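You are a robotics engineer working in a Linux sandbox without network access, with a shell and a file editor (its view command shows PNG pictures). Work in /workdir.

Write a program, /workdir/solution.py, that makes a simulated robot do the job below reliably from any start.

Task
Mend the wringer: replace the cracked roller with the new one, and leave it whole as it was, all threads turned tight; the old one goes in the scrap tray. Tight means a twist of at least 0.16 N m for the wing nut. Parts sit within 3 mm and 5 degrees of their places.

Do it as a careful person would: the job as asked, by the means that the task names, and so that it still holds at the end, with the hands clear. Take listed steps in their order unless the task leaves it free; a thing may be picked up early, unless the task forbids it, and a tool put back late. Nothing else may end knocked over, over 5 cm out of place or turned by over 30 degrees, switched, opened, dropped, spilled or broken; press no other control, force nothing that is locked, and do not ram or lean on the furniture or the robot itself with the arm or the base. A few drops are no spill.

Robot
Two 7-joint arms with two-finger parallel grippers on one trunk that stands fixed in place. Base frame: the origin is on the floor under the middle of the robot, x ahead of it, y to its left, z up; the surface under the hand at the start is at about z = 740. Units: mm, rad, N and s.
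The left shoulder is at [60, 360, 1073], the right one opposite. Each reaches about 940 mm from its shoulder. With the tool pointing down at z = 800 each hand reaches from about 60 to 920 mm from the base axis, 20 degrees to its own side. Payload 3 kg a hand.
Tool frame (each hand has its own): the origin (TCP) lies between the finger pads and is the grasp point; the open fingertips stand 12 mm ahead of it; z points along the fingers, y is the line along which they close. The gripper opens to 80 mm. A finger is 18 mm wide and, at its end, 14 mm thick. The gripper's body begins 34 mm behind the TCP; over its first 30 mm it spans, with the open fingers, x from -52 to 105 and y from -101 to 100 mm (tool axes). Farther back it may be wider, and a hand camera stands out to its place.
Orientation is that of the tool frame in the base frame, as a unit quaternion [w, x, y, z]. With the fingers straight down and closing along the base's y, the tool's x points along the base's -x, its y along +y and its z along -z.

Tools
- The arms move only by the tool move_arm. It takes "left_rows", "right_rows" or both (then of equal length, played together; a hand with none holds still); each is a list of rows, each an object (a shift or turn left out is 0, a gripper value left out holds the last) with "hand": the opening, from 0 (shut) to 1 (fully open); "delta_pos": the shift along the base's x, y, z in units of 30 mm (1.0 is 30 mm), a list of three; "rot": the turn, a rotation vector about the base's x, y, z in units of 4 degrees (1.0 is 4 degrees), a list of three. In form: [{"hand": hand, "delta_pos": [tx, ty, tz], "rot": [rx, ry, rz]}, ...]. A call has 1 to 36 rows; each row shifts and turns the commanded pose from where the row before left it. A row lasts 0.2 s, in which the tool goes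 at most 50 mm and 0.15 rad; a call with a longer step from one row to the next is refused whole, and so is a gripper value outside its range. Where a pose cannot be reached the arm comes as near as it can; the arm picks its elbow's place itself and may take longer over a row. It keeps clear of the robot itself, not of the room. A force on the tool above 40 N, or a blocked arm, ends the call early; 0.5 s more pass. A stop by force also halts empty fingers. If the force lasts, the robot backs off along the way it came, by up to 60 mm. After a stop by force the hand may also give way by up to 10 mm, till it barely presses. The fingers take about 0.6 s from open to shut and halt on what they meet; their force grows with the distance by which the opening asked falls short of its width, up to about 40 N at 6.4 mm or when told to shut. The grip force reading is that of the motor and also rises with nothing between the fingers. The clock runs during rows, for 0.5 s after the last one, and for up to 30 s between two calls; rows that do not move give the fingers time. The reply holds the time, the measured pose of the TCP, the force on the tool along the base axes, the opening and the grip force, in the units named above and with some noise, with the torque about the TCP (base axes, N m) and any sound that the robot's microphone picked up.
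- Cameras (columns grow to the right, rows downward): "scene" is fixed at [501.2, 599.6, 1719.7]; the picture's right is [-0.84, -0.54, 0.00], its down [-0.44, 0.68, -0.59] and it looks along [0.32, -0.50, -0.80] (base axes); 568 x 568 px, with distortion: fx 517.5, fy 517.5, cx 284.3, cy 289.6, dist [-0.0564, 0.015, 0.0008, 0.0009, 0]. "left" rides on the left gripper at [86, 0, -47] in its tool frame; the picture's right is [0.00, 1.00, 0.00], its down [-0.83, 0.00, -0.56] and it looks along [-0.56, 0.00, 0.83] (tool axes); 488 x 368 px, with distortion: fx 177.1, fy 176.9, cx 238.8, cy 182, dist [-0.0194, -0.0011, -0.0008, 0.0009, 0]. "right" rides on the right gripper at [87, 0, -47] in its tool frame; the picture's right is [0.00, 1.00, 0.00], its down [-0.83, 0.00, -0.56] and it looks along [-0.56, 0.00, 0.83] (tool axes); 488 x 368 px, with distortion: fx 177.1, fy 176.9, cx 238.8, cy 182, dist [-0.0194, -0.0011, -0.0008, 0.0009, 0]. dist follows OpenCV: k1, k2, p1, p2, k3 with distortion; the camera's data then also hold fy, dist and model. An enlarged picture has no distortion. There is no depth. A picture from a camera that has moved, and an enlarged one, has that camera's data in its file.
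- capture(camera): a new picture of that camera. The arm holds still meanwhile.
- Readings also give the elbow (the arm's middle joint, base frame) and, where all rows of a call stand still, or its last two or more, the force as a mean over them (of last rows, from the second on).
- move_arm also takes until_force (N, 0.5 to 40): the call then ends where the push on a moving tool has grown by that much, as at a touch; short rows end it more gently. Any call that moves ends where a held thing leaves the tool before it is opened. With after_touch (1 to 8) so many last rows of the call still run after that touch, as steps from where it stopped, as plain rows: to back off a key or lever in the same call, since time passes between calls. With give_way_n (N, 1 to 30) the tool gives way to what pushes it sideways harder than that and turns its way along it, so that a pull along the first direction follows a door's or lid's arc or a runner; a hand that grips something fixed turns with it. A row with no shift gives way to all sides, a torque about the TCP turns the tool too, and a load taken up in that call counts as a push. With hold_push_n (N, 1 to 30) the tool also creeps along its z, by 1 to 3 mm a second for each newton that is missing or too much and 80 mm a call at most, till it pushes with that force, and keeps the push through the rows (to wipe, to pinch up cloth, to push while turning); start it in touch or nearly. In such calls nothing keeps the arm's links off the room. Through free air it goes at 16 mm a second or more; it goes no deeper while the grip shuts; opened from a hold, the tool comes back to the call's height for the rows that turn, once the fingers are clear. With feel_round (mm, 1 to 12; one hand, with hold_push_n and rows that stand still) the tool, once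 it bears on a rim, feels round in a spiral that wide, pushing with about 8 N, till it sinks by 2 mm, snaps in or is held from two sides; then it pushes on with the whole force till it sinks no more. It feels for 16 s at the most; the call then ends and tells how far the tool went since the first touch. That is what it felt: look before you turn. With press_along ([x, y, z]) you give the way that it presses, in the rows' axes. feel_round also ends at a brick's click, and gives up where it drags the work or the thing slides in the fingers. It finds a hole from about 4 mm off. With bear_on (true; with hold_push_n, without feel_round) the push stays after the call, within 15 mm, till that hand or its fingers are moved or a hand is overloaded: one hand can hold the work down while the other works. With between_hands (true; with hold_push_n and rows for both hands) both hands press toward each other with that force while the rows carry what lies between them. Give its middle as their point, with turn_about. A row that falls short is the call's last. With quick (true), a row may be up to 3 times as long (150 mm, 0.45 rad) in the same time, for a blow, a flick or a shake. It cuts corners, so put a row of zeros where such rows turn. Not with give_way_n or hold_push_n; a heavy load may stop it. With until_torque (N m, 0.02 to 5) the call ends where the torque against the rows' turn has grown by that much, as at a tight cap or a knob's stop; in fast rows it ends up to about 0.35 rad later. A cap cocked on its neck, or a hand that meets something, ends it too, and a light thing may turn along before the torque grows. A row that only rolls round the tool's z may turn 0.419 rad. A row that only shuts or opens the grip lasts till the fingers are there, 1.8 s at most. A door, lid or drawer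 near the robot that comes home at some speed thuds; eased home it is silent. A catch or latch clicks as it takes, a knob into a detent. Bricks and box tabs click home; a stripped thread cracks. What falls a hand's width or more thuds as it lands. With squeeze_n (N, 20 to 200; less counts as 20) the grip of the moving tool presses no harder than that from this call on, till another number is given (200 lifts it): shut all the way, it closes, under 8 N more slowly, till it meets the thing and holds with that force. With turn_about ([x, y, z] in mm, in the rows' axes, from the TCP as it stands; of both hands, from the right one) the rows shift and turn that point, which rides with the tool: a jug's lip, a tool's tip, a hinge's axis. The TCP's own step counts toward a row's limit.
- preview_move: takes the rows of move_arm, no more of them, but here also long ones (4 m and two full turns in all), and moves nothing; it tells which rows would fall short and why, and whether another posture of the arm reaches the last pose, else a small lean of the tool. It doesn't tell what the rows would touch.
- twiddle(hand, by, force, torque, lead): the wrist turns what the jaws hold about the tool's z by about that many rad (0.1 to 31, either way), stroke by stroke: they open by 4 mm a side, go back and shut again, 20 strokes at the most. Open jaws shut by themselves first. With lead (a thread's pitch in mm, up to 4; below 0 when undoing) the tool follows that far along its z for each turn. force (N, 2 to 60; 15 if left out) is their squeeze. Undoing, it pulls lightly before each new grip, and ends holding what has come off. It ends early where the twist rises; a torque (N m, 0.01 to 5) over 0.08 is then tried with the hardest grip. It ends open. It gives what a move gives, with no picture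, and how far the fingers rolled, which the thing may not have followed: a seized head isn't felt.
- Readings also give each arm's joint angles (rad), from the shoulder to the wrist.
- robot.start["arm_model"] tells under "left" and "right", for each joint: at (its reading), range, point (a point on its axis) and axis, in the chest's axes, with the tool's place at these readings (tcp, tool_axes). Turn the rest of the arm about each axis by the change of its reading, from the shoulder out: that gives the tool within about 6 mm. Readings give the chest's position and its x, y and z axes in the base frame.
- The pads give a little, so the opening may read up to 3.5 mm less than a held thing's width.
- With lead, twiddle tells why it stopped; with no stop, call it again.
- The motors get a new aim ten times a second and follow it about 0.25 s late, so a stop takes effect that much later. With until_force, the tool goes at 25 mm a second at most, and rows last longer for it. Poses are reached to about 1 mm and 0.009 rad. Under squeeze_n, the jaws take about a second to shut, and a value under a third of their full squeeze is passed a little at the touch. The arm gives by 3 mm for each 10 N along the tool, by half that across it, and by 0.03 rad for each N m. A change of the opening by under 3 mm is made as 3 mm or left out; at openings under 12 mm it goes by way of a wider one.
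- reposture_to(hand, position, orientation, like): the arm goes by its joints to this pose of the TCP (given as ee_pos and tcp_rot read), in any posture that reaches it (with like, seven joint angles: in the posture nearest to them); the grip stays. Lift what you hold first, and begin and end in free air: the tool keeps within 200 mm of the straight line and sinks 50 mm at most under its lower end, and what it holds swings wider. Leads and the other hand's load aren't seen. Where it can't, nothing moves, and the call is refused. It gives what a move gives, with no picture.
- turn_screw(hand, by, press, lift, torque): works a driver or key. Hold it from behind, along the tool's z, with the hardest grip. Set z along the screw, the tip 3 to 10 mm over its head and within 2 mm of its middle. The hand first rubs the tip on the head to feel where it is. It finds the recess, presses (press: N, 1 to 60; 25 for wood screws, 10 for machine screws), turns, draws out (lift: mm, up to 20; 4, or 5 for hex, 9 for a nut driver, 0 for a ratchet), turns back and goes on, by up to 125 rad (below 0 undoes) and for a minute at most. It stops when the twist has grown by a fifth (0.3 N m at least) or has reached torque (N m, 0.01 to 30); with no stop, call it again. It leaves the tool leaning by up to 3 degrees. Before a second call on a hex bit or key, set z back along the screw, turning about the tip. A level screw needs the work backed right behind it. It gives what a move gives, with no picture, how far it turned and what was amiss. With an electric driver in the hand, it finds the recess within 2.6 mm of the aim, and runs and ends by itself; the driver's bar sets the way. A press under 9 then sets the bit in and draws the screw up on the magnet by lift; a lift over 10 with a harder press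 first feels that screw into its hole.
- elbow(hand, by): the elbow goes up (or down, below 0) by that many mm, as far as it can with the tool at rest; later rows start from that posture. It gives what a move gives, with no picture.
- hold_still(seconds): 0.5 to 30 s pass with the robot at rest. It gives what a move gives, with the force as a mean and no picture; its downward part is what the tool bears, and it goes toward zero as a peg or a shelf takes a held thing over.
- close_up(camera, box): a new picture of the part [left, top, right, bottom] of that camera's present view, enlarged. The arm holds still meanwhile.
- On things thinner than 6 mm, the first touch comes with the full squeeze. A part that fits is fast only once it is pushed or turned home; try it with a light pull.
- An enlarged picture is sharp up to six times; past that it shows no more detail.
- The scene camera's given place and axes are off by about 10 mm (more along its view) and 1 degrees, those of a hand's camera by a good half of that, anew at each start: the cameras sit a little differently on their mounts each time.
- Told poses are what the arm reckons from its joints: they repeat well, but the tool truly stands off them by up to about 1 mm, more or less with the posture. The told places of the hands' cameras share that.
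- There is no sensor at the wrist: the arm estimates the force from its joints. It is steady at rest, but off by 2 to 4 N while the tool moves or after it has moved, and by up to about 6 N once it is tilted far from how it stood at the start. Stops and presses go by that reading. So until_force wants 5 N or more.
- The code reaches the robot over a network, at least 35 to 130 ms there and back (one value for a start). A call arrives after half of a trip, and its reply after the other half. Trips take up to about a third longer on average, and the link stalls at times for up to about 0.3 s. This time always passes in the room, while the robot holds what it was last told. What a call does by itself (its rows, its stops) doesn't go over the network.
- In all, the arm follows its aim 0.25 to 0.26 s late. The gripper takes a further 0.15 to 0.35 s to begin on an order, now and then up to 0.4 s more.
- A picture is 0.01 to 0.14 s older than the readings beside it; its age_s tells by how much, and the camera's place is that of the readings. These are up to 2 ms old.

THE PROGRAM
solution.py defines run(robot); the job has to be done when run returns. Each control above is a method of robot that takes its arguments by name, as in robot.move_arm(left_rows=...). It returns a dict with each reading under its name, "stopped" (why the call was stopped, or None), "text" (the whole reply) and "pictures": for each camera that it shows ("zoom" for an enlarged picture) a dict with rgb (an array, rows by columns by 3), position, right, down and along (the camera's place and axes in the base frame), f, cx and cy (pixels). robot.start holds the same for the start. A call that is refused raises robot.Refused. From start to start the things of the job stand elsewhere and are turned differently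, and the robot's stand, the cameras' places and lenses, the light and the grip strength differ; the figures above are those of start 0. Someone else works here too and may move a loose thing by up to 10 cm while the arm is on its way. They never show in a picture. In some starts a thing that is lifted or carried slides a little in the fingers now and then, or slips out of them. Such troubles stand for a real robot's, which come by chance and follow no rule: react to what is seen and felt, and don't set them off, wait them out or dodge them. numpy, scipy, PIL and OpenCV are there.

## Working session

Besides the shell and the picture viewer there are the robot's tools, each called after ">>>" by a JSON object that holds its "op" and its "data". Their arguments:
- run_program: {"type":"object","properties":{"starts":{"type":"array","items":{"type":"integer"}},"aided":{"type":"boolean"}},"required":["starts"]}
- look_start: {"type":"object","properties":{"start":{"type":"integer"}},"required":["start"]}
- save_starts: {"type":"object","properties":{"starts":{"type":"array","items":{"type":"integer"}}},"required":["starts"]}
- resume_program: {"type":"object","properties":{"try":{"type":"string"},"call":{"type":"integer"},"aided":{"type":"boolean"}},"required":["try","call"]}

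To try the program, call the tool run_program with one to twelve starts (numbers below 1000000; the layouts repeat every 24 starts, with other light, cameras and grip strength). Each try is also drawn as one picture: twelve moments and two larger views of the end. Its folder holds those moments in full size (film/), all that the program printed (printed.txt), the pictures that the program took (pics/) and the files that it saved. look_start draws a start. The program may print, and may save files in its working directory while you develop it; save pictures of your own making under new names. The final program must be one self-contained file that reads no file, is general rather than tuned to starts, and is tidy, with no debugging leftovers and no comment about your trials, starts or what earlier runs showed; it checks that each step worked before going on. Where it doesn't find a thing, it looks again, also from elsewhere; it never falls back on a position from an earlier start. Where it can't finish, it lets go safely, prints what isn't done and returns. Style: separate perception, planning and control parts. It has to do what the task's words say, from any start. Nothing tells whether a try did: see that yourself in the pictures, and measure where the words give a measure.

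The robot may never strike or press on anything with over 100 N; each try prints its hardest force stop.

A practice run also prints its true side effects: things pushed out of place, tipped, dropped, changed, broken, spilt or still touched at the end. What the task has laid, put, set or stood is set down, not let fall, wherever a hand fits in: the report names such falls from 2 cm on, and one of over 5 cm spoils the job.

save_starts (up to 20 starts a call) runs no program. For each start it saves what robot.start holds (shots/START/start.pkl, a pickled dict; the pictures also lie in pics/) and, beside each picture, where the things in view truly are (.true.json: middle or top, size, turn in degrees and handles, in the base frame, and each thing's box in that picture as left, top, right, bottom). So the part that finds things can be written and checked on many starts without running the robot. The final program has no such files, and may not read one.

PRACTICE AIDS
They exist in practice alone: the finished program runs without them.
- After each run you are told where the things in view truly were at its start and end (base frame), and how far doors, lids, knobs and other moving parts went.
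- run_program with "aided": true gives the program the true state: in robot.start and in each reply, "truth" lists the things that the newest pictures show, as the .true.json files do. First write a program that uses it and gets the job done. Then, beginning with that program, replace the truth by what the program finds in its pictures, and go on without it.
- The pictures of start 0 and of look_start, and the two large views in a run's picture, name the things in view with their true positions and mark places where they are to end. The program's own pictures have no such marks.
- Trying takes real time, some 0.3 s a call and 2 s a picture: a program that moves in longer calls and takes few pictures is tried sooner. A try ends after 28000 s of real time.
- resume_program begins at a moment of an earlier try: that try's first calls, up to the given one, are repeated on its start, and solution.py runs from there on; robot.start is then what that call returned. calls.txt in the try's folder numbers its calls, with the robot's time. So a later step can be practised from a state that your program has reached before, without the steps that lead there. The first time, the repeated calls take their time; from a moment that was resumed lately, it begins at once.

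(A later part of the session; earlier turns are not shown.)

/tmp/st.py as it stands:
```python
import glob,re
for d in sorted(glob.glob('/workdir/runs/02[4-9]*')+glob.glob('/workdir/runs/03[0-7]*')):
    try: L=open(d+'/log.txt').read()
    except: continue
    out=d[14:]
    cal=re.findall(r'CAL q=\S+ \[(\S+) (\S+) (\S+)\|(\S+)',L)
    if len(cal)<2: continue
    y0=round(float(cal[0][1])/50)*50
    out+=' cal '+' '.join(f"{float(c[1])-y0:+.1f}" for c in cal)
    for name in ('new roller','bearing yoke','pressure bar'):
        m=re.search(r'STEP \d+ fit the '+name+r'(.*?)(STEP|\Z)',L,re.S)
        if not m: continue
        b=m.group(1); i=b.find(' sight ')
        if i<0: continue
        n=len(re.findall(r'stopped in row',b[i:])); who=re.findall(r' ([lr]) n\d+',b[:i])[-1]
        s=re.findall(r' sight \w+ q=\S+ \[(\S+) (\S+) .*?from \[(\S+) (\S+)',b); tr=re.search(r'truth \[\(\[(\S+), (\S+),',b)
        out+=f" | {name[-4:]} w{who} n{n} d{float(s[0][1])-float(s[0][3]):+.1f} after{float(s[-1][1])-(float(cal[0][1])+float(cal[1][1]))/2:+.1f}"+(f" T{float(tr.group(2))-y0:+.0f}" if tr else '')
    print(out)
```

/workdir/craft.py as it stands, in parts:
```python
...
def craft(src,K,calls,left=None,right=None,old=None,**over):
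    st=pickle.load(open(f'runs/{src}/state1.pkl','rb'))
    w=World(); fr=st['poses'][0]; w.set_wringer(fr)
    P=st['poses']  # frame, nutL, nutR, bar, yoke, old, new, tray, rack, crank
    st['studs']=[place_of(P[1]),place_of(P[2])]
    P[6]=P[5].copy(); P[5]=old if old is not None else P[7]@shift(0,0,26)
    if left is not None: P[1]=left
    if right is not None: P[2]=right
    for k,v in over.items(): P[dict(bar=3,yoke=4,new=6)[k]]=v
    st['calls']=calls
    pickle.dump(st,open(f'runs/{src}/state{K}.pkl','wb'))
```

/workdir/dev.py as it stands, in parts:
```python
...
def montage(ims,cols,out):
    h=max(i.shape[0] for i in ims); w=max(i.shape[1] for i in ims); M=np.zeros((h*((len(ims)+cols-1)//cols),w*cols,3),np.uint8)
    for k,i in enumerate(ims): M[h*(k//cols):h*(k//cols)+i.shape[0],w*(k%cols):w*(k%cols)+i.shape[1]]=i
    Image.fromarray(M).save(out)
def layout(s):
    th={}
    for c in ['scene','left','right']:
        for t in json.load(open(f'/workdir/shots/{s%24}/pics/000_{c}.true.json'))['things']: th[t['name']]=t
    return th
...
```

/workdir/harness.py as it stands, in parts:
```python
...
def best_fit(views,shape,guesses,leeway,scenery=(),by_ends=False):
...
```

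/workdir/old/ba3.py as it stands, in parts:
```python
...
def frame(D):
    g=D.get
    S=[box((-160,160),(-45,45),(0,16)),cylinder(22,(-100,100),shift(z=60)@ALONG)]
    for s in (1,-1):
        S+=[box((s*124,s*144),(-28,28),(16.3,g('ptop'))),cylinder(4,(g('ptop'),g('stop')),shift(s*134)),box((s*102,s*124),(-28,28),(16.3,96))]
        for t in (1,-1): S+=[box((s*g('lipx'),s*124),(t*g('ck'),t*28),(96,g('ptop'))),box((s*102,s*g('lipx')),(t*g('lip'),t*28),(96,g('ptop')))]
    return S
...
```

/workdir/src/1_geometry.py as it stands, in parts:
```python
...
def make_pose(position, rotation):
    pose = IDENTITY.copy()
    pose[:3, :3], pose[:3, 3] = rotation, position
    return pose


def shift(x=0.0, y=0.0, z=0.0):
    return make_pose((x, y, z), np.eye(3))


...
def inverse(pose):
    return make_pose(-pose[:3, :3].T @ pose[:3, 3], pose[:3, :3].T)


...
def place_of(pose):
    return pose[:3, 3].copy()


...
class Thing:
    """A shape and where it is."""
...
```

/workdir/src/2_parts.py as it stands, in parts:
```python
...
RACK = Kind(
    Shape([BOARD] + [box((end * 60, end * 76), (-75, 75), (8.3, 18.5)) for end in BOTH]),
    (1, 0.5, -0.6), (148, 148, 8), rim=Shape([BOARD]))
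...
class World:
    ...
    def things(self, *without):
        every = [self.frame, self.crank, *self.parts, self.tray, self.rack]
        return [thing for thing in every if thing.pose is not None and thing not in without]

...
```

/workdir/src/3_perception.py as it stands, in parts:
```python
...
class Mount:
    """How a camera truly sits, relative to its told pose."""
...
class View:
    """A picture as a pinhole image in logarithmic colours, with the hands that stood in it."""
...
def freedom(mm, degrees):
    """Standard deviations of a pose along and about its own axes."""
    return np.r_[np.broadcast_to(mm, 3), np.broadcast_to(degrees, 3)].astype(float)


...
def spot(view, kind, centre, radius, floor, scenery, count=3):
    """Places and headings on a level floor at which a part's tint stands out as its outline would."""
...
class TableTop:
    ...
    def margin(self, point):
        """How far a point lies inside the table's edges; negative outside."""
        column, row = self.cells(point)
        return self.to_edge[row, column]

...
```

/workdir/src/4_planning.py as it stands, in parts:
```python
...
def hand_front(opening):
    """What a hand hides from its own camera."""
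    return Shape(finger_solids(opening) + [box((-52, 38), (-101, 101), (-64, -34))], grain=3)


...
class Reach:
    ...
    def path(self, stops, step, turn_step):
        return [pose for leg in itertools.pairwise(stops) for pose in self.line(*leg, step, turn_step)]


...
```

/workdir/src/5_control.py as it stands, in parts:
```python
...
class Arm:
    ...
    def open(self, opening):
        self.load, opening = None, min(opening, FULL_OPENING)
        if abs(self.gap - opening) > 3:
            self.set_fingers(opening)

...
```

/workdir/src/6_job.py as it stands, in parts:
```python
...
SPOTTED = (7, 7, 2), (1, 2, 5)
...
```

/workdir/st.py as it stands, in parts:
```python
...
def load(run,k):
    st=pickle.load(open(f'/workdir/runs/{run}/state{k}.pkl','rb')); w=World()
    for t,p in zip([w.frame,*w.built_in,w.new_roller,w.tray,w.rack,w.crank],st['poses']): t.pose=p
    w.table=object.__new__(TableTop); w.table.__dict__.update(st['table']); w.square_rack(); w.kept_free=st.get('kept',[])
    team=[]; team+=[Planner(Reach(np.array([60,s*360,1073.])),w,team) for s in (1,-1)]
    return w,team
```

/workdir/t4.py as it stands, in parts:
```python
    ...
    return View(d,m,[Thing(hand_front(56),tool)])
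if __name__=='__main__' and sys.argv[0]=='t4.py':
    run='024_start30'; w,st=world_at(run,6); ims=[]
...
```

```bash
cd /workdir; for d in runs/0{49,51,53,59,61,65,67}_*; do [ -f $d/log.txt ] && echo "$d $(grep -h 'fit_spotted rack' $d/log.txt | sed -E 's/.*q=([0-9.]+) \[([^|]*)\|([-0-9.]+).*/\1(\2|\3)/' | tr '\n' ' ')"; done | cut -c1-200
```

```text
runs/049_start135 0.99(759.1 370.1 739.7|-0.0) 0.13(601.2 -267.3 739.9|38.7) 0.81(759.1 369.5 739.5|-0.2) 0.56(584.7 -549.3 740.2|-0.9) 
runs/049_start139 0.93(810.0 268.6 739.1|-0.2) 0.51(633.3 -477.2 739.9|90.6) 0.89(811.3 267.7 739.1|89.4) 0.51(631.7 -223.9 740.5|1.0) 
runs/049_start140 0.83(757.9 216.6 741.0|-0.3) 0.43(585.4 -495.6 741.1|90.6) 0.47(584.5 497.3 740.9|88.6) 0.69(586.2 -498.9 742.2|90.8) 
runs/049_start144 0.94(810.8 320.1 739.3|-0.3) 0.35(620.2 -382.5 739.5|161.0) 0.41(647.2 151.5 741.5|161.7) 0.49(632.4 -235.4 739.6|89.6) 
runs/049_start145 0.95(759.7 321.2 739.4|0.3) 0.34(585.6 -180.8 740.1|-0.3) 0.94(759.1 319.7 739.0|0.1) 0.65(584.7 -471.1 742.4|89.0) 
runs/049_start146 0.99(809.8 370.7 737.8|0.1) 0.52(633.2 -423.6 738.9|2.0) 0.93(809.0 369.3 737.9|0.1) 0.53(634.0 -157.8 738.4|-3.0) 
runs/049_start147 1.00(760.7 318.8 737.1|0.3) 0.80(760.9 319.0 737.6|-0.1) 
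runs/049_start148 0.94(809.7 319.4 738.8|-0.2) 0.07(636.8 -235.5 739.2|140.6) 0.85(809.4 318.4 737.6|0.1) 0.19(654.7 -222.1 740.2|35.0) 
runs/049_start149 0.97(760.7 370.6 739.1|0.2) 0.50(583.6 -546.5 739.0|89.4) 0.85(761.6 369.6 738.5|89.9) 0.54(583.4 -547.7 740.2|-1.0) 
runs/049_start150 0.96(810.3 367.6 739.6|0.4) 0.60(635.4 -544.6 741.0|89.4) 0.83(810.6 367.3 739.3|90.1) 0.60(636.8 -550.6 741.1|0.0) 
runs/049_start151 1.00(760.1 266.3 739.4|-0.3) 0.19(596.3 -410.6 739.6|134.5) 0.92(759.2 265.2 740.2|-0.2) 0.19(609.3 -406.4 740.4|141.0) 
runs/049_start152 0.98(759.7 318.7 740.7|-0.0) 0.49(585.8 -467.6 742.8|-0.1) 0.89(759.7 318.5 740.6|90.3) 0.71(584.6 -470.1 743.1|89.5) 
runs/051_start153 0.93(759.8 267.1 739.2|-0.6) 0.32(586.6 -405.9 742.5|89.9) 0.58(583.6 157.3 741.5|89.4) 0.43(582.5 -394.2 742.4|90.0) 
runs/051_start154 0.94(810.5 369.6 739.2|-0.2) 0.57(633.2 -374.6 742.7|88.7) 0.90(810.2 369.4 738.8|-0.2) 0.57(632.8 -548.4 740.2|0.0) 
runs/051_start155 0.92(759.5 318.6 740.1|-0.3) 0.47(584.8 -500.6 740.5|-0.3) 0.88(759.2 318.2 739.6|-0.2) 0.52(583.2 -599.5 740.7|-0.2) 
runs/051_start156 0.99(807.4 367.4 740.0|-0.4) 0.51(634.3 -312.2 740.4|91.0) 0.99(808.7 367.2 739.2|89.7) 0.55(632.7 -550.2 741.6|2.1) 
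runs/051_start157 0.98(759.2 420.6 739.2|0.3) 0.37(586.2 -327.1 739.1|90.9) 0.87(759.1 419.1 739.7|-0.1) 0.50(582.5 -500.4 740.1|92.0) 
runs/051_start158 0.96(761.9 218.8 739.2|0.0) 0.40(585.2 -506.3 739.7|89.8) 0.91(761.7 216.7 739.8|89.1) 0.66(586.2 -503.9 740.5|89.6) 
runs/051_start159 0.96(759.4 367.6 740.3|-0.1) 0.52(585.0 -544.4 740.6|90.6) 0.73(759.1 367.1 739.0|-0.2) 0.58(584.1 -550.6 739.2|0.7) 
runs/051_start160 1.00(759.3 267.8 739.8|-0.2) 0.15(599.7 -293.8 740.0|40.1) 0.97(759.8 266.5 739.3|-0.3) 0.45(582.3 -489.3 739.2|179.6) 
runs/051_start161 0.98(759.6 219.2 739.8|-0.0) 0.34(584.6 -536.0 740.2|0.1) 0.92(760.5 216.8 738.6|-0.8) 0.54(583.7 -532.8 740.1|89.2) 
runs/051_start162 0.98(760.8 269.3 740.1|0.0) 0.42(587.0 -321.9 739.1|-1.3) 0.81(761.1 267.8 739.8|88.3) 0.65(585.3 -643.6 741.1|90.8) 
runs/051_start163 0.70(808.9 268.2 739.9|-0.4) 0.50(630.9 -481.3 740.1|91.3) 0.72(810.9 267.1 738.8|0.1) 0.61(633.1 -644.5 740.1|90.2) 
runs/051_start164 0.76(758.9 217.7 740.5|89.4) 0.44(585.2 -500.5 740.2|90.0) 0.65(759.4 215.4 739.4|89.4) 0.63(582.6 -501.6 739.9|89.5) 
runs/053_start165 0.95(756.3 218.2 740.1|-0.1) 0.39(582.7 -572.7 739.1|89.9) 0.85(755.5 216.9 739.7|-0.6) 0.43(581.6 -585.3 740.3|91.1) 
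runs/053_start166 0.93(760.9 270.3 739.8|0.1) 0.52(804.3 -303.2 739.4|61.8) 0.57(584.3 548.3 740.9|90.1) 0.44(583.0 -484.9 740.0|90.7) 
runs/053_start167 0.95(758.9 270.2 740.0|0.3) 0.29(586.8 -506.7 740.4|88.3) 0.50(584.1 550.4 737.9|89.7) 0.20(947.3 -577.0 741.6|160.0) 
runs/053_start168 0.99(809.5 318.1 739.5|-0.0) 0.30(1023.7 -435.9 742.3|-3.2) 0.99(809.3 316.8 739.5|-0.1) 0.14(610.1 -360.2 740.1|143.9) 
runs/053_start169 0.88(759.4 318.9 740.1|-0.3) 0.33(1004.5 -138.9 742.4|-0.2) 0.83(759.1 318.0 739.6|-0.4) 0.60(585.3 -603.1 738.4|89.6) 
runs/053_start170 0.98(809.7 369.6 739.3|-0.0) 0.67(634.3 -544.1 740.4|89.4) 0.98(810.3 368.6 738.9|-0.4) 0.59(634.8 -550.6 739.7|-0.5) 
runs/053_start171 1.00(759.6 318.7 739.7|-0.0) 0.90(759.0 318.1 739.6|-0.3) 
runs/053_start172 0.57(810.7 252.1 740.4|93.8) 0.49(631.9 -359.2 739.3|179.1) 0.57(804.7 242.4 738.1|-8.4) 0.28(642.8 -337.1 739.9|68.5) 
runs/053_start173 0.97(759.3 371.1 740.1|90.2) 0.27(988.2 -433.2 741.6|-2.0) 0.82(757.1 370.6 739.8|90.1) 0.55(583.6 -548.3 740.6|-0.0) 
runs/053_start174 0.83(810.5 368.2 739.1|0.2) 0.58(636.2 -542.2 740.6|90.3) 0.48(808.2 435.7 738.0|93.3) 0.56(635.4 -549.9 739.9|90.1) 
runs/053_start175 1.00(759.0 269.0 739.5|-0.1) 0.33(584.9 -408.4 740.1|90.5) 0.79(759.1 268.1 739.1|89.2) 0.67(580.3 -646.9 740.3|89.7) 
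runs/053_start176 0.99(759.7 319.5 739.1|0.0) 0.47(583.3 -464.4 740.8|-0.2) 0.92(759.1 318.5 740.7|89.6) 0.66(583.9 -472.5 742.1|0.7) 
runs/059_start177 0.96(760.6 269.8 739.4|-0.5) 0.21(605.3 -402.3 738.4|135.4) 0.92(759.6 269.0 740.1|-0.0) 0.39(956.8 -262.3 741.0|-3.6) 
runs/059_start178 0.98(808.8 369.0 739.4|-0.3) 0.50(635.7 -354.9 741.1|-0.9) 0.92(809.2 368.1 738.9|-0.2) 0.41(633.6 -100.6 740.3|-2.9) 
runs/059_start179 0.98(759.2 317.9 739.3|-0.0) 0.52(585.1 -487.3 739.7|-0.2) 0.97(758.7 317.8 739.8|-0.6) 0.59(584.5 -234.6 739.5|-0.2) 
runs/059_start180 0.51(741.5 369.9 740.9|89.4) 0.63(633.3 -544.5 740.7|91.6) 0.75(771.4 368.5 739.9|88.9) 0.57(634.1 -551.7 740.2|-1.0) 
runs/059_start181 0.95(759.8 418.9 739.2|89.7) 0.45(585.3 -501.7 738.5|0.3) 0.91(759.2 417.5 739.7|90.0) 0.58(585.3 -326.7 743.2|88.7) 
runs/059_start182 0.99(759.6 218.3 739.7|-0.0) 0.43(584.2 -509.3 739.8|90.2) 0.79(759.6 217.2 739.7|-0.4) 0.58(582.0 -255.9 739.0|-0.3) 
runs/059_start183 0.94(759.4 368.8 738.9|-0.1) 0.48(584.2 -542.4 740.7|90.2) 0.81(759.2 367.8 738.6|-0.3) 0.55(583.8 -550.0 738.5|90.1) 
runs/059_start184 1.00(759.5 266.9 739.0|-0.2) 0.10(554.9 -443.3 739.8|140.8) 0.84(759.6 267.0 739.3|-0.3) 0.36(567.2 -496.2 741.2|173.8) 
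runs/059_start185 0.95(760.0 219.3 740.2|-0.0) 0.41(585.5 -536.9 740.1|0.0) 0.85(760.0 217.8 739.2|89.9) 0.56(583.9 -283.1 740.2|0.9) 
runs/059_start186 0.99(759.6 268.2 739.9|-0.3) 0.22(606.0 -261.9 740.2|142.7) 0.97(759.0 267.3 740.1|-0.2) 0.40(956.5 -250.0 741.4|2.8) 
runs/059_start187 0.65(810.8 278.4 739.8|172.9) 0.49(634.7 -481.7 740.1|89.2) 0.51(630.6 169.3 741.0|87.8) 0.67(632.9 -646.7 740.0|89.3) 
runs/059_start188 0.94(758.6 218.9 740.1|0.0) 0.50(585.0 -244.5 740.4|-0.4) 0.95(759.9 217.7 739.6|-0.6) 0.63(585.1 -499.1 741.2|87.7) 
runs/065_start201 0.92(759.8 268.3 739.6|-0.1) 0.30(617.4 -396.5 740.7|44.2) 0.87(760.6 266.1 739.2|89.6) 0.26(594.5 -393.3 739.8|75.0) 
runs/065_start202 0.96(809.9 369.3 739.6|0.0) 0.48(631.9 -350.6 741.0|89.0) 0.88(810.6 368.5 739.5|0.3) 0.49(630.8 -191.5 740.5|89.6) 
runs/065_start203 0.97(758.9 318.2 739.8|89.9) 0.48(585.0 -499.2 740.3|-0.5) 0.87(759.0 317.2 739.6|-0.0) 0.66(584.0 -492.8 740.6|88.6) 
runs/065_start204 0.99(808.8 369.3 739.2|-0.1) 0.45(631.2 -388.4 740.3|179.5) 0.77(808.1 368.2 739.9|-0.2) 0.13(616.4 -295.6 740.9|137.5) 
runs/065_start205 0.96(760.6 419.8 739.9|0.4) 0.36(585.5 -63.4 739.7|-0.6) 0.83(759.7 418.8 740.1|-0.3) 0.57(584.8 -500.6 740.2|90.8) 
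runs/065_start206 0.99(758.9 218.9 739.8|-0.1) 0.45(585.1 -501.8 739.4|90.5) 0.82(759.7 216.4 739.0|0.1) 0.50(583.1 -246.4 738.2|89.9) 
runs/065_start207 1.00(760.9 367.5 738.8|-0.2) 0.16(617.3 -262.6 740.5|34.3) 0.78(761.6 366.7 739.5|0.0) 0.26(955.6 -206.0 741.0|76.3) 
runs/065_start208 0.92(760.4 269.5 739.1|-179.5) 0.19(596.8 -287.6 739.9|120.6) 0.80(761.0 268.1 737.6|179.2) 0.64(583.9 -643.1 740.0|89.6) 
runs/065_start209 0.99(758.3 220.0 740.1|0.0) 0.42(584.8 -538.4 740.0|0.0) 0.83(758.2 218.7 739.8|0.3) 0.48(583.4 -278.5 740.3|0.2) 
runs/065_start210 0.98(760.9 269.1 738.6|0.3) 0.30(596.2 -247.8 740.6|126.0) 0.79(761.8 267.6 737.8|-0.0) 0.65(584.6 -644.6 740.8|90.2) 
runs/065_start211 0.82(810.0 268.8 739.6|-0.3) 0.51(636.0 -475.5 739.7|89.0) 0.71(809.2 267.8 739.8|-0.1) 0.53(636.4 -482.8 740.0|-0.3) 
runs/065_start212 0.97(758.7 219.1 739.7|-0.2) 0.43(584.5 -495.2 740.2|89.5) 0.89(759.6 216.8 738.0|90.6) 0.64(584.2 -493.8 740.6|89.0) 
runs/067_start202 0.95(809.1 370.2 740.1|-0.4) 0.52(635.3 -372.7 742.2|89.6) 0.88(809.6 369.5 739.7|0.2) 0.49(631.1 -115.1 741.3|0.8) 
runs/067_start211 0.81(810.4 269.0 739.4|-0.2) 0.51(636.0 -475.0 739.6|88.9) 0.68(809.3 267.9 740.0|-0.1) 0.68(636.4 -486.7 741.5|89.4) 
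runs/067_start213 0.97(759.1 217.6 739.7|-0.3) 0.40(584.1 -572.8 739.1|0.4) 0.81(758.8 215.9 739.4|-1.2) 0.21(600.5 -311.8 740.5|139.7) 
runs/067_start214 0.99(759.7 268.7 738.5|-0.1) 0.35(605.2 -480.0 740.4|152.1) 0.78(760.1 267.7 738.8|-0.3) 0.69(586.3 -488.6 741.6|90.0) 
runs/067_start215 0.95(756.7 268.4 740.0|-0.2) 0.17(571.0 -420.3 740.0|61.3) 0.77(758.3 268.1 739.9|0.1) 0.28(941.3 -252.7 742.6|3.0) 
runs/067_start216 0.87(809.3 318.5 738.3|179.6) 0.46(632.8 -364.1 739.5|-179.0) 0.39(771.3 596.3 739.4|90.5) 0.55(634.4 -598.5 740.3|0.7) 
runs/067_start217 0.98(758.9 319.6 740.3|0.2) 0.37(584.8 -396.0 738.8|90.4) 0.92(758.8 319.6 739.9|0.3) 0.50(583.9 -473.6 742.1|1.5) 
runs/067_start218 0.99(808.8 370.3 739.0|0.1) 0.56(632.6 -166.4 740.4|-0.3) 0.97(809.6 369.1 739.2|-0.0) 0.56(632.3 -549.9 740.6|1.9) 
runs/067_start219 0.98(761.1 318.7 739.5|-0.2) 0.43(584.7 -594.8 740.4|90.0) 0.92(760.0 318.2 739.8|0.2) 0.56(585.6 -601.1 738.5|89.9) 
runs/067_start220 0.57(809.5 249.5 740.8|92.3) 0.45(634.1 -335.6 739.6|178.4) 0.61(810.7 250.6 740.1|89.5) 0.46(636.3 -334.6 739.0|90.2) 
runs/067_start221 0.98(759.9 368.1 739.2|89.8) 0.49(584.6 -377.5 740.3|179.7) 0.46(761.9 642.7 742.0|-1.2) 0.53(583.3 -548.1 740.2|91.3) 
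runs/067_start222 0.56(639.1 642.6 740.5|90.1) 0.64(634.8 -543.4 740.6|90.0) 0.52(806.7 438.0 738.2|95.1) 0.55(635.4 -550.3 740.3|88.7) 
```

```bash
cd /workdir; ls runs/067_start222 | head -30; ls runs/067_start222/pics | head -20; cat dev.py | head -80; ls shots | head -50
```

```text
calls.txt
film
film.png
fit100.jpg
fit100.pkl
fit101.jpg
fit101.pkl
fit102.jpg
fit102.pkl
fit103.jpg
fit103.pkl
fit104.jpg
fit104.pkl
fit105.jpg
fit105.pkl
fit106.jpg
fit106.pkl
fit107.jpg
fit107.pkl
fit108.jpg
fit108.pkl
fit109.jpg
fit109.pkl
fit110.jpg
fit110.pkl
fit111.jpg
fit111.pkl
fit112.jpg
fit112.pkl
fit113.jpg
000_left.json
000_left.png
000_right.json
000_right.png
000_scene.json
000_scene.png
002_left.json
002_left.png
004_right.json
004_right.png
005_scene.json
005_scene.png
010_zoom.json
010_zoom.png
013_zoom.json
013_zoom.png
017_zoom.json
017_zoom.png
020_zoom.json
020_zoom.png
import pickle, sys, glob, time, json
from PIL import Image
for _f in sorted(glob.glob('/workdir/src/[0-9]*.py')): exec(compile(open(_f).read(),_f,'exec'))
np.set_printoptions(precision=2,suppress=True,linewidth=200)
def tool_of(l,h):
    w,x,y,z=l[h+'_tcp_rot']; return make_pose(l[h+'_ee_pos'],Rotation.from_quat([x,y,z,w]).as_matrix())
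def _fing(gap):
    g=gap/2
    return Shape([box((-52,38),(-101,101),(-64,-34))]+[prism([(g+1,12),(g+1,-34),(g+34,-34),(g+30,-14),(g+18,12)],(-10,10),turn(Z,90*s)@turn(X,90)) for s in (1,-1)])
def loadview(f,mount,h):
    d=pickle.load(open(f,'rb')); l=d[2]
    v=View(d[0],mount,[Thing(_fing(l[h+'_finger_gap']),tool_of(l,h))]); v.name=f; v.l=l; v.truth=d[1].get('truth'); return v
def overlay(v,things,scenery=(),sc=1,rot=True):
    im=np.clip(np.exp(v.colours)-30,0,255).astype(np.uint8); im=cv2.resize(im,None,fx=sc,fy=sc,interpolation=cv2.INTER_CUBIC)
    for e in visible_edges([v],things,scenery):
        s=e.spreads(.3); o,c=e.match(s)
        for p,oo,cc,ss in zip(e.pixels,o,c,s):
            q=np.round(((p+.5)*sc-.5)*16).astype(int)
            cv2.circle(im,tuple(map(int,q)),12,(0,255,255) if cc>0 and abs(oo)<ss else (255,0,255),-1,cv2.LINE_AA,4)
    return np.ascontiguousarray(im[::-1,::-1]) if rot else im
def montage(ims,cols,out):
    h=max(i.shape[0] for i in ims); w=max(i.shape[1] for i in ims); M=np.zeros((h*((len(ims)+cols-1)//cols),w*cols,3),np.uint8)
    for k,i in enumerate(ims): M[h*(k//cols):h*(k//cols)+i.shape[0],w*(k%cols):w*(k%cols)+i.shape[1]]=i
    Image.fromarray(M).save(out)
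def layout(s):
    th={}
    for c in ['scene','left','right']:
        for t in json.load(open(f'/workdir/shots/{s%24}/pics/000_{c}.true.json'))['things']: th[t['name']]=t
    return th
def loadfit(run,n):
    vs,name,guesses,leeway,scen,p,q=pickle.load(open(f'/workdir/runs/{run}/fit{n}.pkl','rb')); views=[]
    for d in vs:
        v=object.__new__(View); v.__dict__.update(d); v.colours=v.colours.astype(np.float32); v.hands=[Thing(Shape(a),b) for a,b in v.hands]; v.mount=Mount(v.mount); views.append(v)
    return views,guesses,leeway,[Thing(Shape(a),b) for a,b in scen],p,q
def F(p): return f"[{p[0,3]:.1f} {p[1,3]:.1f} {p[2,3]:.1f}|{heading(p):.1f} p{np.degrees(np.arcsin(p[2,0])):.1f} t{angle_between(p[:3,2],Z):.1f}]"
0
1
10
11
12
13
14
15
16
17
18
19
2
20
21
22
23
3
4
5
6
7
8
9
```

```bash
cd /workdir; cat harness.py; cat build.py; cat st.py
```

```text
# ---- development harness (not part of the final program) ----
import sys, pickle, time, traceback, os
from PIL import Image
np.set_printoptions(precision=1,suppress=True,linewidth=200)
RESUME=None
_S={'calls':0,'pic':0,'truth':{}}
def _f(p): return f"[{p[0,3]:.1f} {p[1,3]:.1f} {p[2,3]:.1f}|{heading(p):.1f} p{np.degrees(np.arcsin(np.clip(p[2,0],-1,1))):.1f} r{np.degrees(np.arcsin(np.clip(p[2,1],-1,1))):.1f}]"
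def _overlay(v,things,scenery):
    im=np.clip(np.exp(v.colours)-30,0,255).astype(np.uint8)
    for e in visible_edges([v],things,scenery):
        s=e.spreads(.3); o,c=e.match(s)
        for p,oo,cc,ss in zip(e.pixels,o,c,s):
            cv2.circle(im,tuple(map(int,np.round(p*16))),12,(0,255,255) if cc>0 and abs(oo)<ss else (255,0,255),-1,cv2.LINE_AA,4)
    return im[::-1,::-1]
_call=Robot.call
def _logcall(self,tool,**a):
    r=_call(self,tool,**a); _S['calls']+=1
    for t in r.get('truth') or []: _S['truth'].setdefault(t['name'],{})[t['centre'][1]>_S.get('y0',0) if t['name']=='wing nut' else 0]=t
    if tool=='move_arm':
        h='left' if 'left_rows' in a else 'right'; arm=getattr(self,h); ex=''
        for ln in r['text'].split('\n'):
            if 'sound' in ln or 'heard' in ln or 'reach' in ln: ex+=' !!'+ln[:110]
        print(f"  .{_S['calls']} t{r['time_s']:.0f} {h[0]} n{len(a[h+'_rows'])} {place_of(arm.pose)} y{tool_yaw(arm.pose):.1f} F{arm.reading('force')} Tz{arm.reading('ft_torque')[2]:.2f} g{arm.gap} j7={arm.reading('joint angles')[6]:.2f} {(r['stopped'] or '')[:150]}{ex}")
    if tool=='preview_move' and ('short' in r['text'] or _S.get('pv',0)<1): _S['pv']=1; print('  preview',[k for k in r if k!='text'],r['text'][:330].replace('\n',' '))
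    if tool=='hold_still': print('  . still',r['left_ft_torque'][2],r['right_ft_torque'][2])
    return r
Robot.call=_logcall
_bf=best_fit
def best_fit(views,shape,guesses,leeway,scenery=(),by_ends=False):
    t0=time.process_time(); p,q=_bf(views,shape,guesses,leeway,scenery,by_ends); _S['pic']+=1; n=_S['pic']
    name={id(k.rim or k.shape):nm for nm,k in (('roller',NEW_ROLLER),('roller',OLD_ROLLER),('yoke',YOKE),('bar',BAR),('nut',NUT),('tray',TRAY),('rack',RACK))}.get(id(shape),'wringer')
    who=sys._getframe(1).f_code.co_name; who=sys._getframe(3).f_code.co_name if who=='match' else who
    if p is not None:
        print(f"  fit{n} {who} {name} q={q:.2f} {_f(p)} from {_f(guesses[0])} n{len(guesses)} {time.process_time()-t0:.1f}s")
        if who not in('calibrate','fit_spotted','first_look') or q<0.6 and name=='wringer':
            Image.fromarray(np.concatenate([_overlay(v,[Thing(shape,p)],scenery) for v in views],1)).save(f'fit{n}.jpg',quality=90)
            def light(v):
                w=object.__new__(View); w.__dict__.update(v.__dict__); w.colours=v.colours.astype(np.float16); w.hands=[(t.shape.prisms,t.pose) for t in v.hands]; w.mount=v.mount.pose; return w.__dict__
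            pickle.dump(([light(v) for v in views],name,guesses,leeway,[(t.shape.prisms,t.pose) for t in scenery],p,q),open(f'fit{n}.pkl','wb'))
    return p,q
_cal=calibrate
def calibrate(views,wringer,mount):
    q=_cal(views,wringer,mount); print(f'CAL q={q:.2f}',_f(wringer.pose),np.round(to_twist(mount.pose),2).tolist()); return q
def _state(job):
    w=job.world
    return dict(calls=_S['calls'],poses=[t.pose for t in _all(w)],table=w.table and w.table.__dict__,mounts=[a.lens.mount.pose for a in job.robot.arms],
                studs=[job.studs.get(n) for n in w.nuts],start=_S['start'],kept=w.kept_free)
def _all(w): return [w.frame,*w.built_in,w.new_roller,w.tray,w.rack,w.crank]
_persist=Job.persist
def _logpersist(self,name,step,part):
    k=_S['k']=_S.get('k',-1)+1
    if RESUME and k<RESUME[1]: return
    if STOP and k>=STOP: return
    print(f"STEP {k} {name} call {_S['calls']} t={self.robot.readings['time_s']}")
    if k: pickle.dump(_state(self),open(f'state{k}.pkl','wb'))
    _persist(self,name,step,part)
    _S['y0']=self.world.frame.pose[1,3]
    if part is not None:
        nm='wing nut' if part.kind is NUT else part.name
        print('   done',_f(part.pose),'truth',[(t['centre'],t['yaw'],t['tilt']) for t in _S['truth'].get(nm,{}).values()])
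Job.persist=_logpersist
STOP=None
SEQ=None
LOST=[]
DRILL=None
_steps=Job.steps
def _seqsteps(self):
    s=_steps(self); return [s[k] for k in SEQ] if SEQ else s
Job.steps=_seqsteps
_play=Arm.play
def _trace(name):
    f=getattr(Job,name)
    def g(self,*a): print('TRACE',name,[getattr(x,'name',getattr(x,'width','')) for x in a]); return f(self,*a)
    setattr(Job,name,g)
for _n in('make_room','slide_clear'): _trace(_n)
def _drillplay(self,poses,**until):
    part=self.load
    if DRILL and part and len(poses)>4 and sys._getframe(2).f_code.co_name in('travel','view_from') and _S.get('dropped')!=_S['k']:
        rng=_S.setdefault('rng',np.random.default_rng(int(abs(_S['start']['left_ee_pos'][0]*10+_S['start']['right_ee_pos'][1]*1e4))+DRILL[2]))
        if rng.random()<DRILL[part.kind is not NUT]/100:
            _S['dropped']=_S['k']; n=rng.integers(2,len(poses)-1)
            if DRILL[2]>=1000:
                want=_S['job'].world.frame.pose[0,3]-rng.uniform(70,105); d=[abs((p@self.grip)[0,3]-want)+max(abs((p@self.grip)[1,3]-_S['job'].world.frame.pose[1,3])-(200 if part.kind is NUT else 60),0) for p in poses[:-1]]; n=max(int(np.argmin(d))+1,2); n=min(n,len(poses)-1)
            _play(self,poses[:n]); print('DRILL drop',part.name,_f(part.pose))
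            tw=poses[n]@turn(X,rng.uniform(-8,8))@turn(Y,rng.uniform(-8,8)) if part.kind is NUT else poses[n]
            rows=self.rows([poses[n-1],poses[n-1],poses[n-1],blend(poses[n-1],tw,.34),blend(poses[n-1],tw,.67),tw]); rows[self.name+'_rows'][0]['hand']=(self.gap+16)/80
            try: self.robot.call('move_arm',**rows)
            except Setback as e: print('drill',e)
            self.aim=self.pose; self.set_fingers(0); self.follow_load()
            poses=poses[n:]
    return _play(self,poses,**until)
Arm.play=_drillplay
def run(robot):
    out=sys.stdout; sys.stdout=open('log.txt','w',buffering=1)
    try:
        if RESUME:
            st=pickle.load(open(f'/workdir/runs/{RESUME[0]}/state{RESUME[1]}.pkl','rb')); now=dict(robot.start)
            class P:
                start=st['start']
                def __getattr__(s,k): return getattr(robot,k)
            job=Job(P()); job.robot.readings.update(now); _S['calls']=st['calls']; _S['start']=st['start']
            for t,p in zip(_all(job.world),st['poses']): t.pose=p
            job.world.table=object.__new__(TableTop); job.world.table.__dict__.update(st['table'])
            for a,m in zip(job.robot.arms,st['mounts']): a.lens.mount.pose=m
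            for a in job.robot.arms: a.aim=a.pose
            job.world.square_rack(); job.world.kept_free=st.get('kept',[])
            for k in LOST: job.world.parts[k].lost=True
            job.studs={n:s for n,s in zip(job.world.nuts,st['studs']) if s is not None}
        else:
            _S['start']=dict(robot.start); job=Job(robot)
        _S['job']=job; job.run()
    except Exception:
        traceback.print_exc(file=sys.stdout); print('CRASH')
    sys.stdout=out
    for ln in open('log.txt'):
        if ln.startswith(('Setback','Stopped','The ','CRASH','DRILL','TRACE')): print(ln.rstrip()[:200])
import sys,glob
s=''.join(open(f).read() for f in sorted(glob.glob('/workdir/src/[0-9]*.py')))
a=sys.argv[1:]
if a[:1]!=['final']:
    h=open('/workdir/harness.py').read()
    for x in a:
        k,v=x.split('=')
        if k=='resume':
            d,n=v.split(':'); h=h.replace('RESUME=None',f'RESUME=({d!r},{n})')
            import pickle; print('resume at call',pickle.load(open(f'/workdir/runs/{d}/state{n}.pkl','rb'))['calls'])
        if k in('seq','drill'): h=h.replace(k.upper()+'=None',f'{k.upper()}=[{v}]')
        if k=='lost': h=h.replace('LOST=[]',f'LOST=[{v}]')
        if k=='stop': h=h.replace('STOP=None',f'STOP={v}')
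    s+=h
open('/workdir/solution.py','w').write(s); compile(s,'solution.py','exec'); print(len(s.split('\n')),'lines')
from dev import *
def load(run,k):
    st=pickle.load(open(f'/workdir/runs/{run}/state{k}.pkl','rb')); w=World()
    for t,p in zip([w.frame,*w.built_in,w.new_roller,w.tray,w.rack,w.crank],st['poses']): t.pose=p
    w.table=object.__new__(TableTop); w.table.__dict__.update(st['table']); w.square_rack(); w.kept_free=st.get('kept',[])
    team=[]; team+=[Planner(Reach(np.array([60,s*360,1073.])),w,team) for s in (1,-1)]
    return w,team
```

```bash
cd /workdir; ls runs/067_start222/pics | sed -n 20,50p | tr '\n' ' '; python3 - <<'E'
from dev import *
import glob
ims=[]
for r in ('067_start222','067_start220','059_start187','059_start180'):
    fs=sorted(glob.glob(f'runs/{r}/pics/*_left.png'))
    for f in fs[1:3]:
        print(f); ims.append(np.array(Image.open(f).convert('RGB'))[::-1,::-1])
montage(ims,4,'/tmp/m.png')
for s in range(24):
    t=layout(s)
    print(s,[(k,v['centre'],v['yaw']) for k,v in t.items() if 'rack' in k or 'new' in k or 'stand' in k], list(t) if s==0 else '')
E
```

```text
020_zoom.png 024_zoom.json 024_zoom.png 027_zoom.json 027_zoom.png 030_left.json 030_left.png 033_zoom.json 033_zoom.png 037_zoom.json 037_zoom.png 040_zoom.json 040_zoom.png 044_zoom.json 044_zoom.png 047_zoom.json 047_zoom.png 051_zoom.json 051_zoom.png 054_right.json 054_right.png 058_zoom.json 058_zoom.png 060_zoom.json 060_zoom.png 138_zoom.json 138_zoom.png 141_zoom.json 141_zoom.png 146_zoom.json 146_zoom.png runs/067_start222/pics/002_left.png
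runs/067_start222/pics/030_left.png
runs/067_start220/pics/002_left.png
runs/067_start220/pics/030_left.png
runs/059_start187/pics/002_left.png
runs/059_start187/pics/030_left.png
runs/059_start180/pics/002_left.png
runs/059_start180/pics/030_left.png
0 [('new roller', [678.0, 302.0, 766.0], -142.0), ('cracked roller', [770.0, 0.0, 844.0], -90.0)] ['new roller', 'bearing yoke', 'pressure bar', 'wing nut', 'cracked roller', 'scrap', 'wringer crank']
1 [('new roller', [595.0, 209.0, 762.0], 73.0), ('cracked roller', [720.0, 0.0, 844.0], -90.0)] 
2 [('new roller', [576.0, 403.0, 762.0], -85.0), ('cracked roller', [770.0, 50.0, 844.0], -90.0)] 
3 [('new roller', [701.0, 194.0, 762.0], 10.0), ('cracked roller', [720.0, 0.0, 844.0], -90.0)] 
4 [('new roller', [848.0, 334.0, 770.0], -13.0), ('cracked roller', [770.0, 0.0, 844.0], -90.0)] 
5 [('new roller', [820.0, 344.0, 770.0], -23.0), ('cracked roller', [720.0, 50.0, 844.0], -90.0)] 
6 [('new roller', [737.0, 338.0, 770.0], 8.0), ('cracked roller', [770.0, 50.0, 844.0], -90.0)] 
7 [('new roller', [635.0, 178.0, 762.0], 161.0), ('cracked roller', [720.0, -50.0, 844.0], -90.0)] 
8 [('new roller', [838.0, 200.0, 762.0], 1.0), ('cracked roller', [720.0, 0.0, 844.0], -90.0)] 
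9 [('new roller', [711.0, 282.0, 770.0], 21.0), ('cracked roller', [720.0, -50.0, 844.0], -90.0)] 
10 [('new roller', [696.0, 404.0, 762.0], 78.0), ('cracked roller', [770.0, 50.0, 844.0], -90.0)] 
11 [('new roller', [627.0, 331.0, 762.0], 107.0), ('cracked roller', [720.0, 0.0, 844.0], -90.0)] 
12 [('new roller', [850.0, 290.0, 770.0], -81.0), ('cracked roller', [770.0, 50.0, 844.0], -90.0)] 
13 [('new roller', [639.0, 444.0, 767.0], 134.0), ('cracked roller', [720.0, 100.0, 844.0], -90.0)] 
14 [('new roller', [638.0, 41.0, 762.0], 97.0), ('cracked roller', [720.0, -100.0, 844.0], -90.0)] 
15 [('new roller', [629.0, 483.0, 762.0], 73.0), ('cracked roller', [720.0, 50.0, 844.0], -90.0)] 
16 [('new roller', [725.0, 363.0, 769.0], 81.0), ('cracked roller', [720.0, -50.0, 844.0], -90.0)] 
17 [('new roller', [670.0, 128.0, 762.0], -7.0), ('cracked roller', [720.0, -100.0, 844.0], -90.0)] 
18 [('new roller', [574.0, 314.0, 762.0], 87.0), ('cracked roller', [720.0, -50.0, 844.0], -90.0)] 
19 [('new roller', [705.0, 256.0, 768.0], 165.0), ('cracked roller', [770.0, -50.0, 844.0], -90.0)] 
20 [('new roller', [636.0, 220.0, 767.0], -30.0), ('cracked roller', [720.0, -100.0, 844.0], -90.0)] 
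21 [('new roller', [684.0, 89.0, 762.0], 22.0), ('cracked roller', [720.0, -100.0, 844.0], -90.0)] 
22 [('new roller', [811.0, 281.0, 770.0], -166.0), ('cracked roller', [720.0, -50.0, 844.0], -90.0)] 
23 [('new roller', [790.0, 278.0, 770.0], 0.0), ('cracked roller', [720.0, -50.0, 844.0], -90.0)] 
```

View /tmp/m.png

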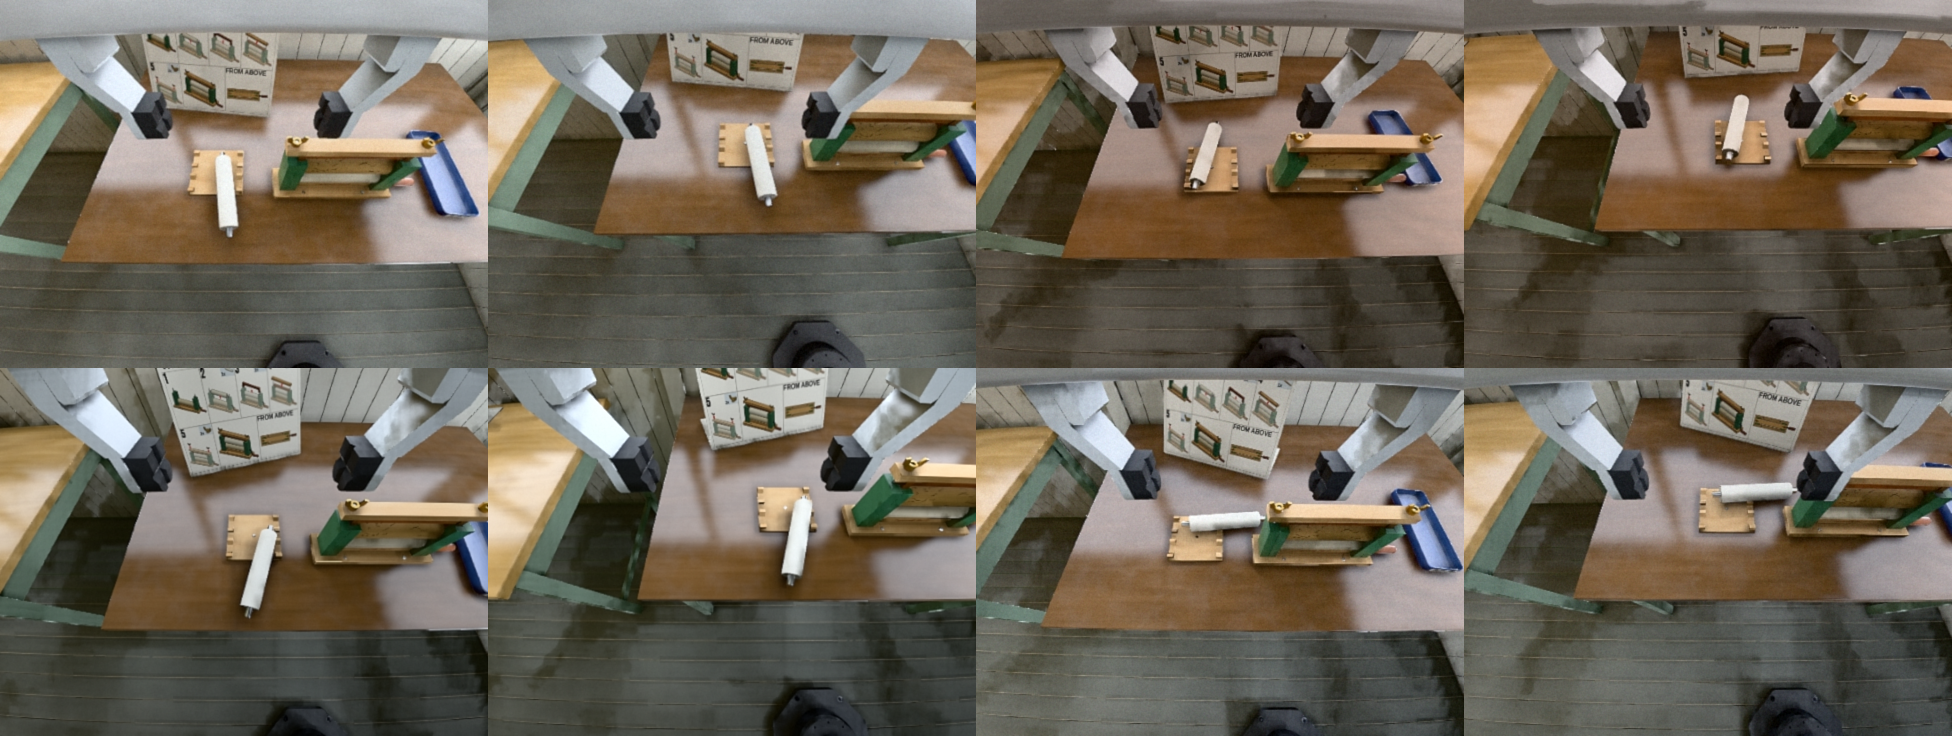

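```bash
cd /workdir; cat runs/067_start222/pics/030_left.json | head -50; cat > t14.py <<'E'
from st import *
import glob,os,dataclasses
def pic(f):
    d=json.load(open(f[:-4]+'.json')); d['rgb']=np.array(Image.open(f).convert('RGB')); return d
def cases():
    for d in sorted(glob.glob('runs/0[4-6]*_start*')):
        if not os.path.exists(d+'/state1.pkl') or int(d[5:8])<49: continue
        run=d[5:]; w,team=load(run,1); st=pickle.load(open(d+'/state1.pkl','rb'))
        fs=sorted(glob.glob(d+'/pics/*_left.png'))[1:3]
        views=[]
        for f in fs:
            v=View(pic(f),Mount(st['mounts'][0]))
            cam=inverse(shift(86,0,-47)@make_pose((0,0,0),np.c_[(0,1,0),(-0.829,0,-0.559),(-0.559,0,0.829)]))
            v.hands=[Thing(hand_front(82),v.told@cam)]; views.append(v)
        yield run,w,views
if __name__=='__main__':
    C=list(cases()); print(len(C))
    for tint in [(1,.5,-.6),(0,1.5,-1.2),(0.3,1,-1),(0,2,-1.6),(-.5,2.5,-1.5),(-1,3,-1.5),(.5,1,-1.2),(0,1.5,-1.5)]:
        k=dataclasses.replace(RACK,tint=tint); errs=[];bad=[]
        for run,w,views in C:
            true=place_of(w.frame.pose)[:2]+(39,318.5); e=[]
            for v in views:
                P=spot(v,k,place_of(v.pose)+150*X,380,w.table_height,w.things(w.rack),count=3)
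                e.append(min([np.linalg.norm(p[:2,3]-true) for p in P],default=999))
            errs.append(e)
        errs=np.array(errs); print(tint,np.percentile(errs,[50,90,97]),(errs>15).sum(0),(errs.min(1)>15).sum())
E
time python3 t14.py
```

```text
{"position": [484.3, 399.4, 1150.7], "right": [0.0028, 1.0, -0.0004], "down": [0.9118, -0.0025, 0.4106], "along": [0.4107, -0.0016, -0.9118], "f": 177.1, "cx": 238.8, "cy": 182.0, "fy": 176.9, "dist": [-0.0194, -0.0011, -0.0008, 0.0009, 0], "model": "radial", "age_s": 0.116}72
(1, 0.5, -0.6) [ 3.78 33.05 83.02] [ 6 21] 6
(0, 1.5, -1.2) [  9.97 237.18 284.06] [39 14] 13
(0.3, 1, -1) [ 12.   254.26 292.4 ] [41 20] 19
(0, 2, -1.6) [  9.51 209.32 276.76] [38 14] 13
(-0.5, 2.5, -1.5) [  5.49  12.57 172.1 ] [12  1] 0
(-1, 3, -1.5) [ 4.6  10.28 17.02] [5 1] 0
(0.5, 1, -1.2) [ 20.4  274.76 302.27] [59 25] 25
(0, 1.5, -1.5) [230.31 296.94 321.06] [69 52] 52
real	5m55.639s
user	10m18.786s
sys	0m21.322s
```

```bash
cd /workdir; cat > t15.py <<'E'
from t14 import *
cv2.setNumThreads(1)
C=list(cases())
for tint in eval(sys.argv[1]):
    k=dataclasses.replace(RACK,tint=tint); out=[]
    for run,w,views in C:
        true=place_of(w.frame.pose)[:2]+(39,318.5); e=[]
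        for v in views:
            sc=w.things(w.rack)
            P=spot(v,k,place_of(v.pose)+150*X,380,w.table_height,sc,count=3)
            P=[p for p in P if w.table.margin(place_of(p))>-80]
            p,q=best_fit([v],RACK.rim,P,freedom(*SPOTTED),sc)
            e.append((q,np.linalg.norm(p[:2,3]-true) if p is not None else 999))
        out.append(max(e))
        if max(e)[1]>6 or max(e)[0]<0.8: print('  ',run,np.round(e,2).tolist())
    out=np.array(out); print(tint,np.percentile(out[:,0],[0,3,10,50]),np.percentile(out[:,1],[50,90,100]),flush=True)
E
export OMP_NUM_THREADS=1 OPENBLAS_NUM_THREADS=1; (python3 t15.py "[(-1,3,-1.5),(-1.2,2.6,-1)]" > /tmp/a.txt &  python3 t15.py "[(-1.5,3.5,-1.5),(-1.2,3,-1.4)]" > /tmp/b.txt; wait); cat /tmp/a.txt /tmp/b.txt
```

```text
   053_start172 [[0.37, 25.1], [0.79, 1.99]]
(-1, 3, -1.5) [0.79 0.85 0.91 0.96] [1.19 1.99 2.98]
   051_start153 [[0.58, 377.14], [0.39, 86.49]]
   051_start163 [[0.79, 0.28], [0.0, 999.0]]
   053_start166 [[0.5, 418.39], [0.0, 999.0]]
   053_start167 [[0.31, 406.75], [0.0, 999.0]]
   053_start172 [[0.0, 999.0], [0.0, 999.0]]
   059_start180 [[0.66, 378.03], [0.0, 999.0]]
   067_start220 [[0.0, 999.0], [0.0, 999.0]]
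   067_start222 [[0.0, 999.0], [0.52, 69.98]]
(-1.2, 2.6, -1) [0.   0.34 0.79 0.96] [  1.24   2.42 999.  ]
(-1.5, 3.5, -1.5) [0.84 0.89 0.93 0.97] [1.21 2.13 2.83]
   053_start172 [[0.38, 24.89], [0.79, 1.99]]
(-1.2, 3, -1.4) [0.79 0.82 0.89 0.96] [1.23 2.11 2.98]
```

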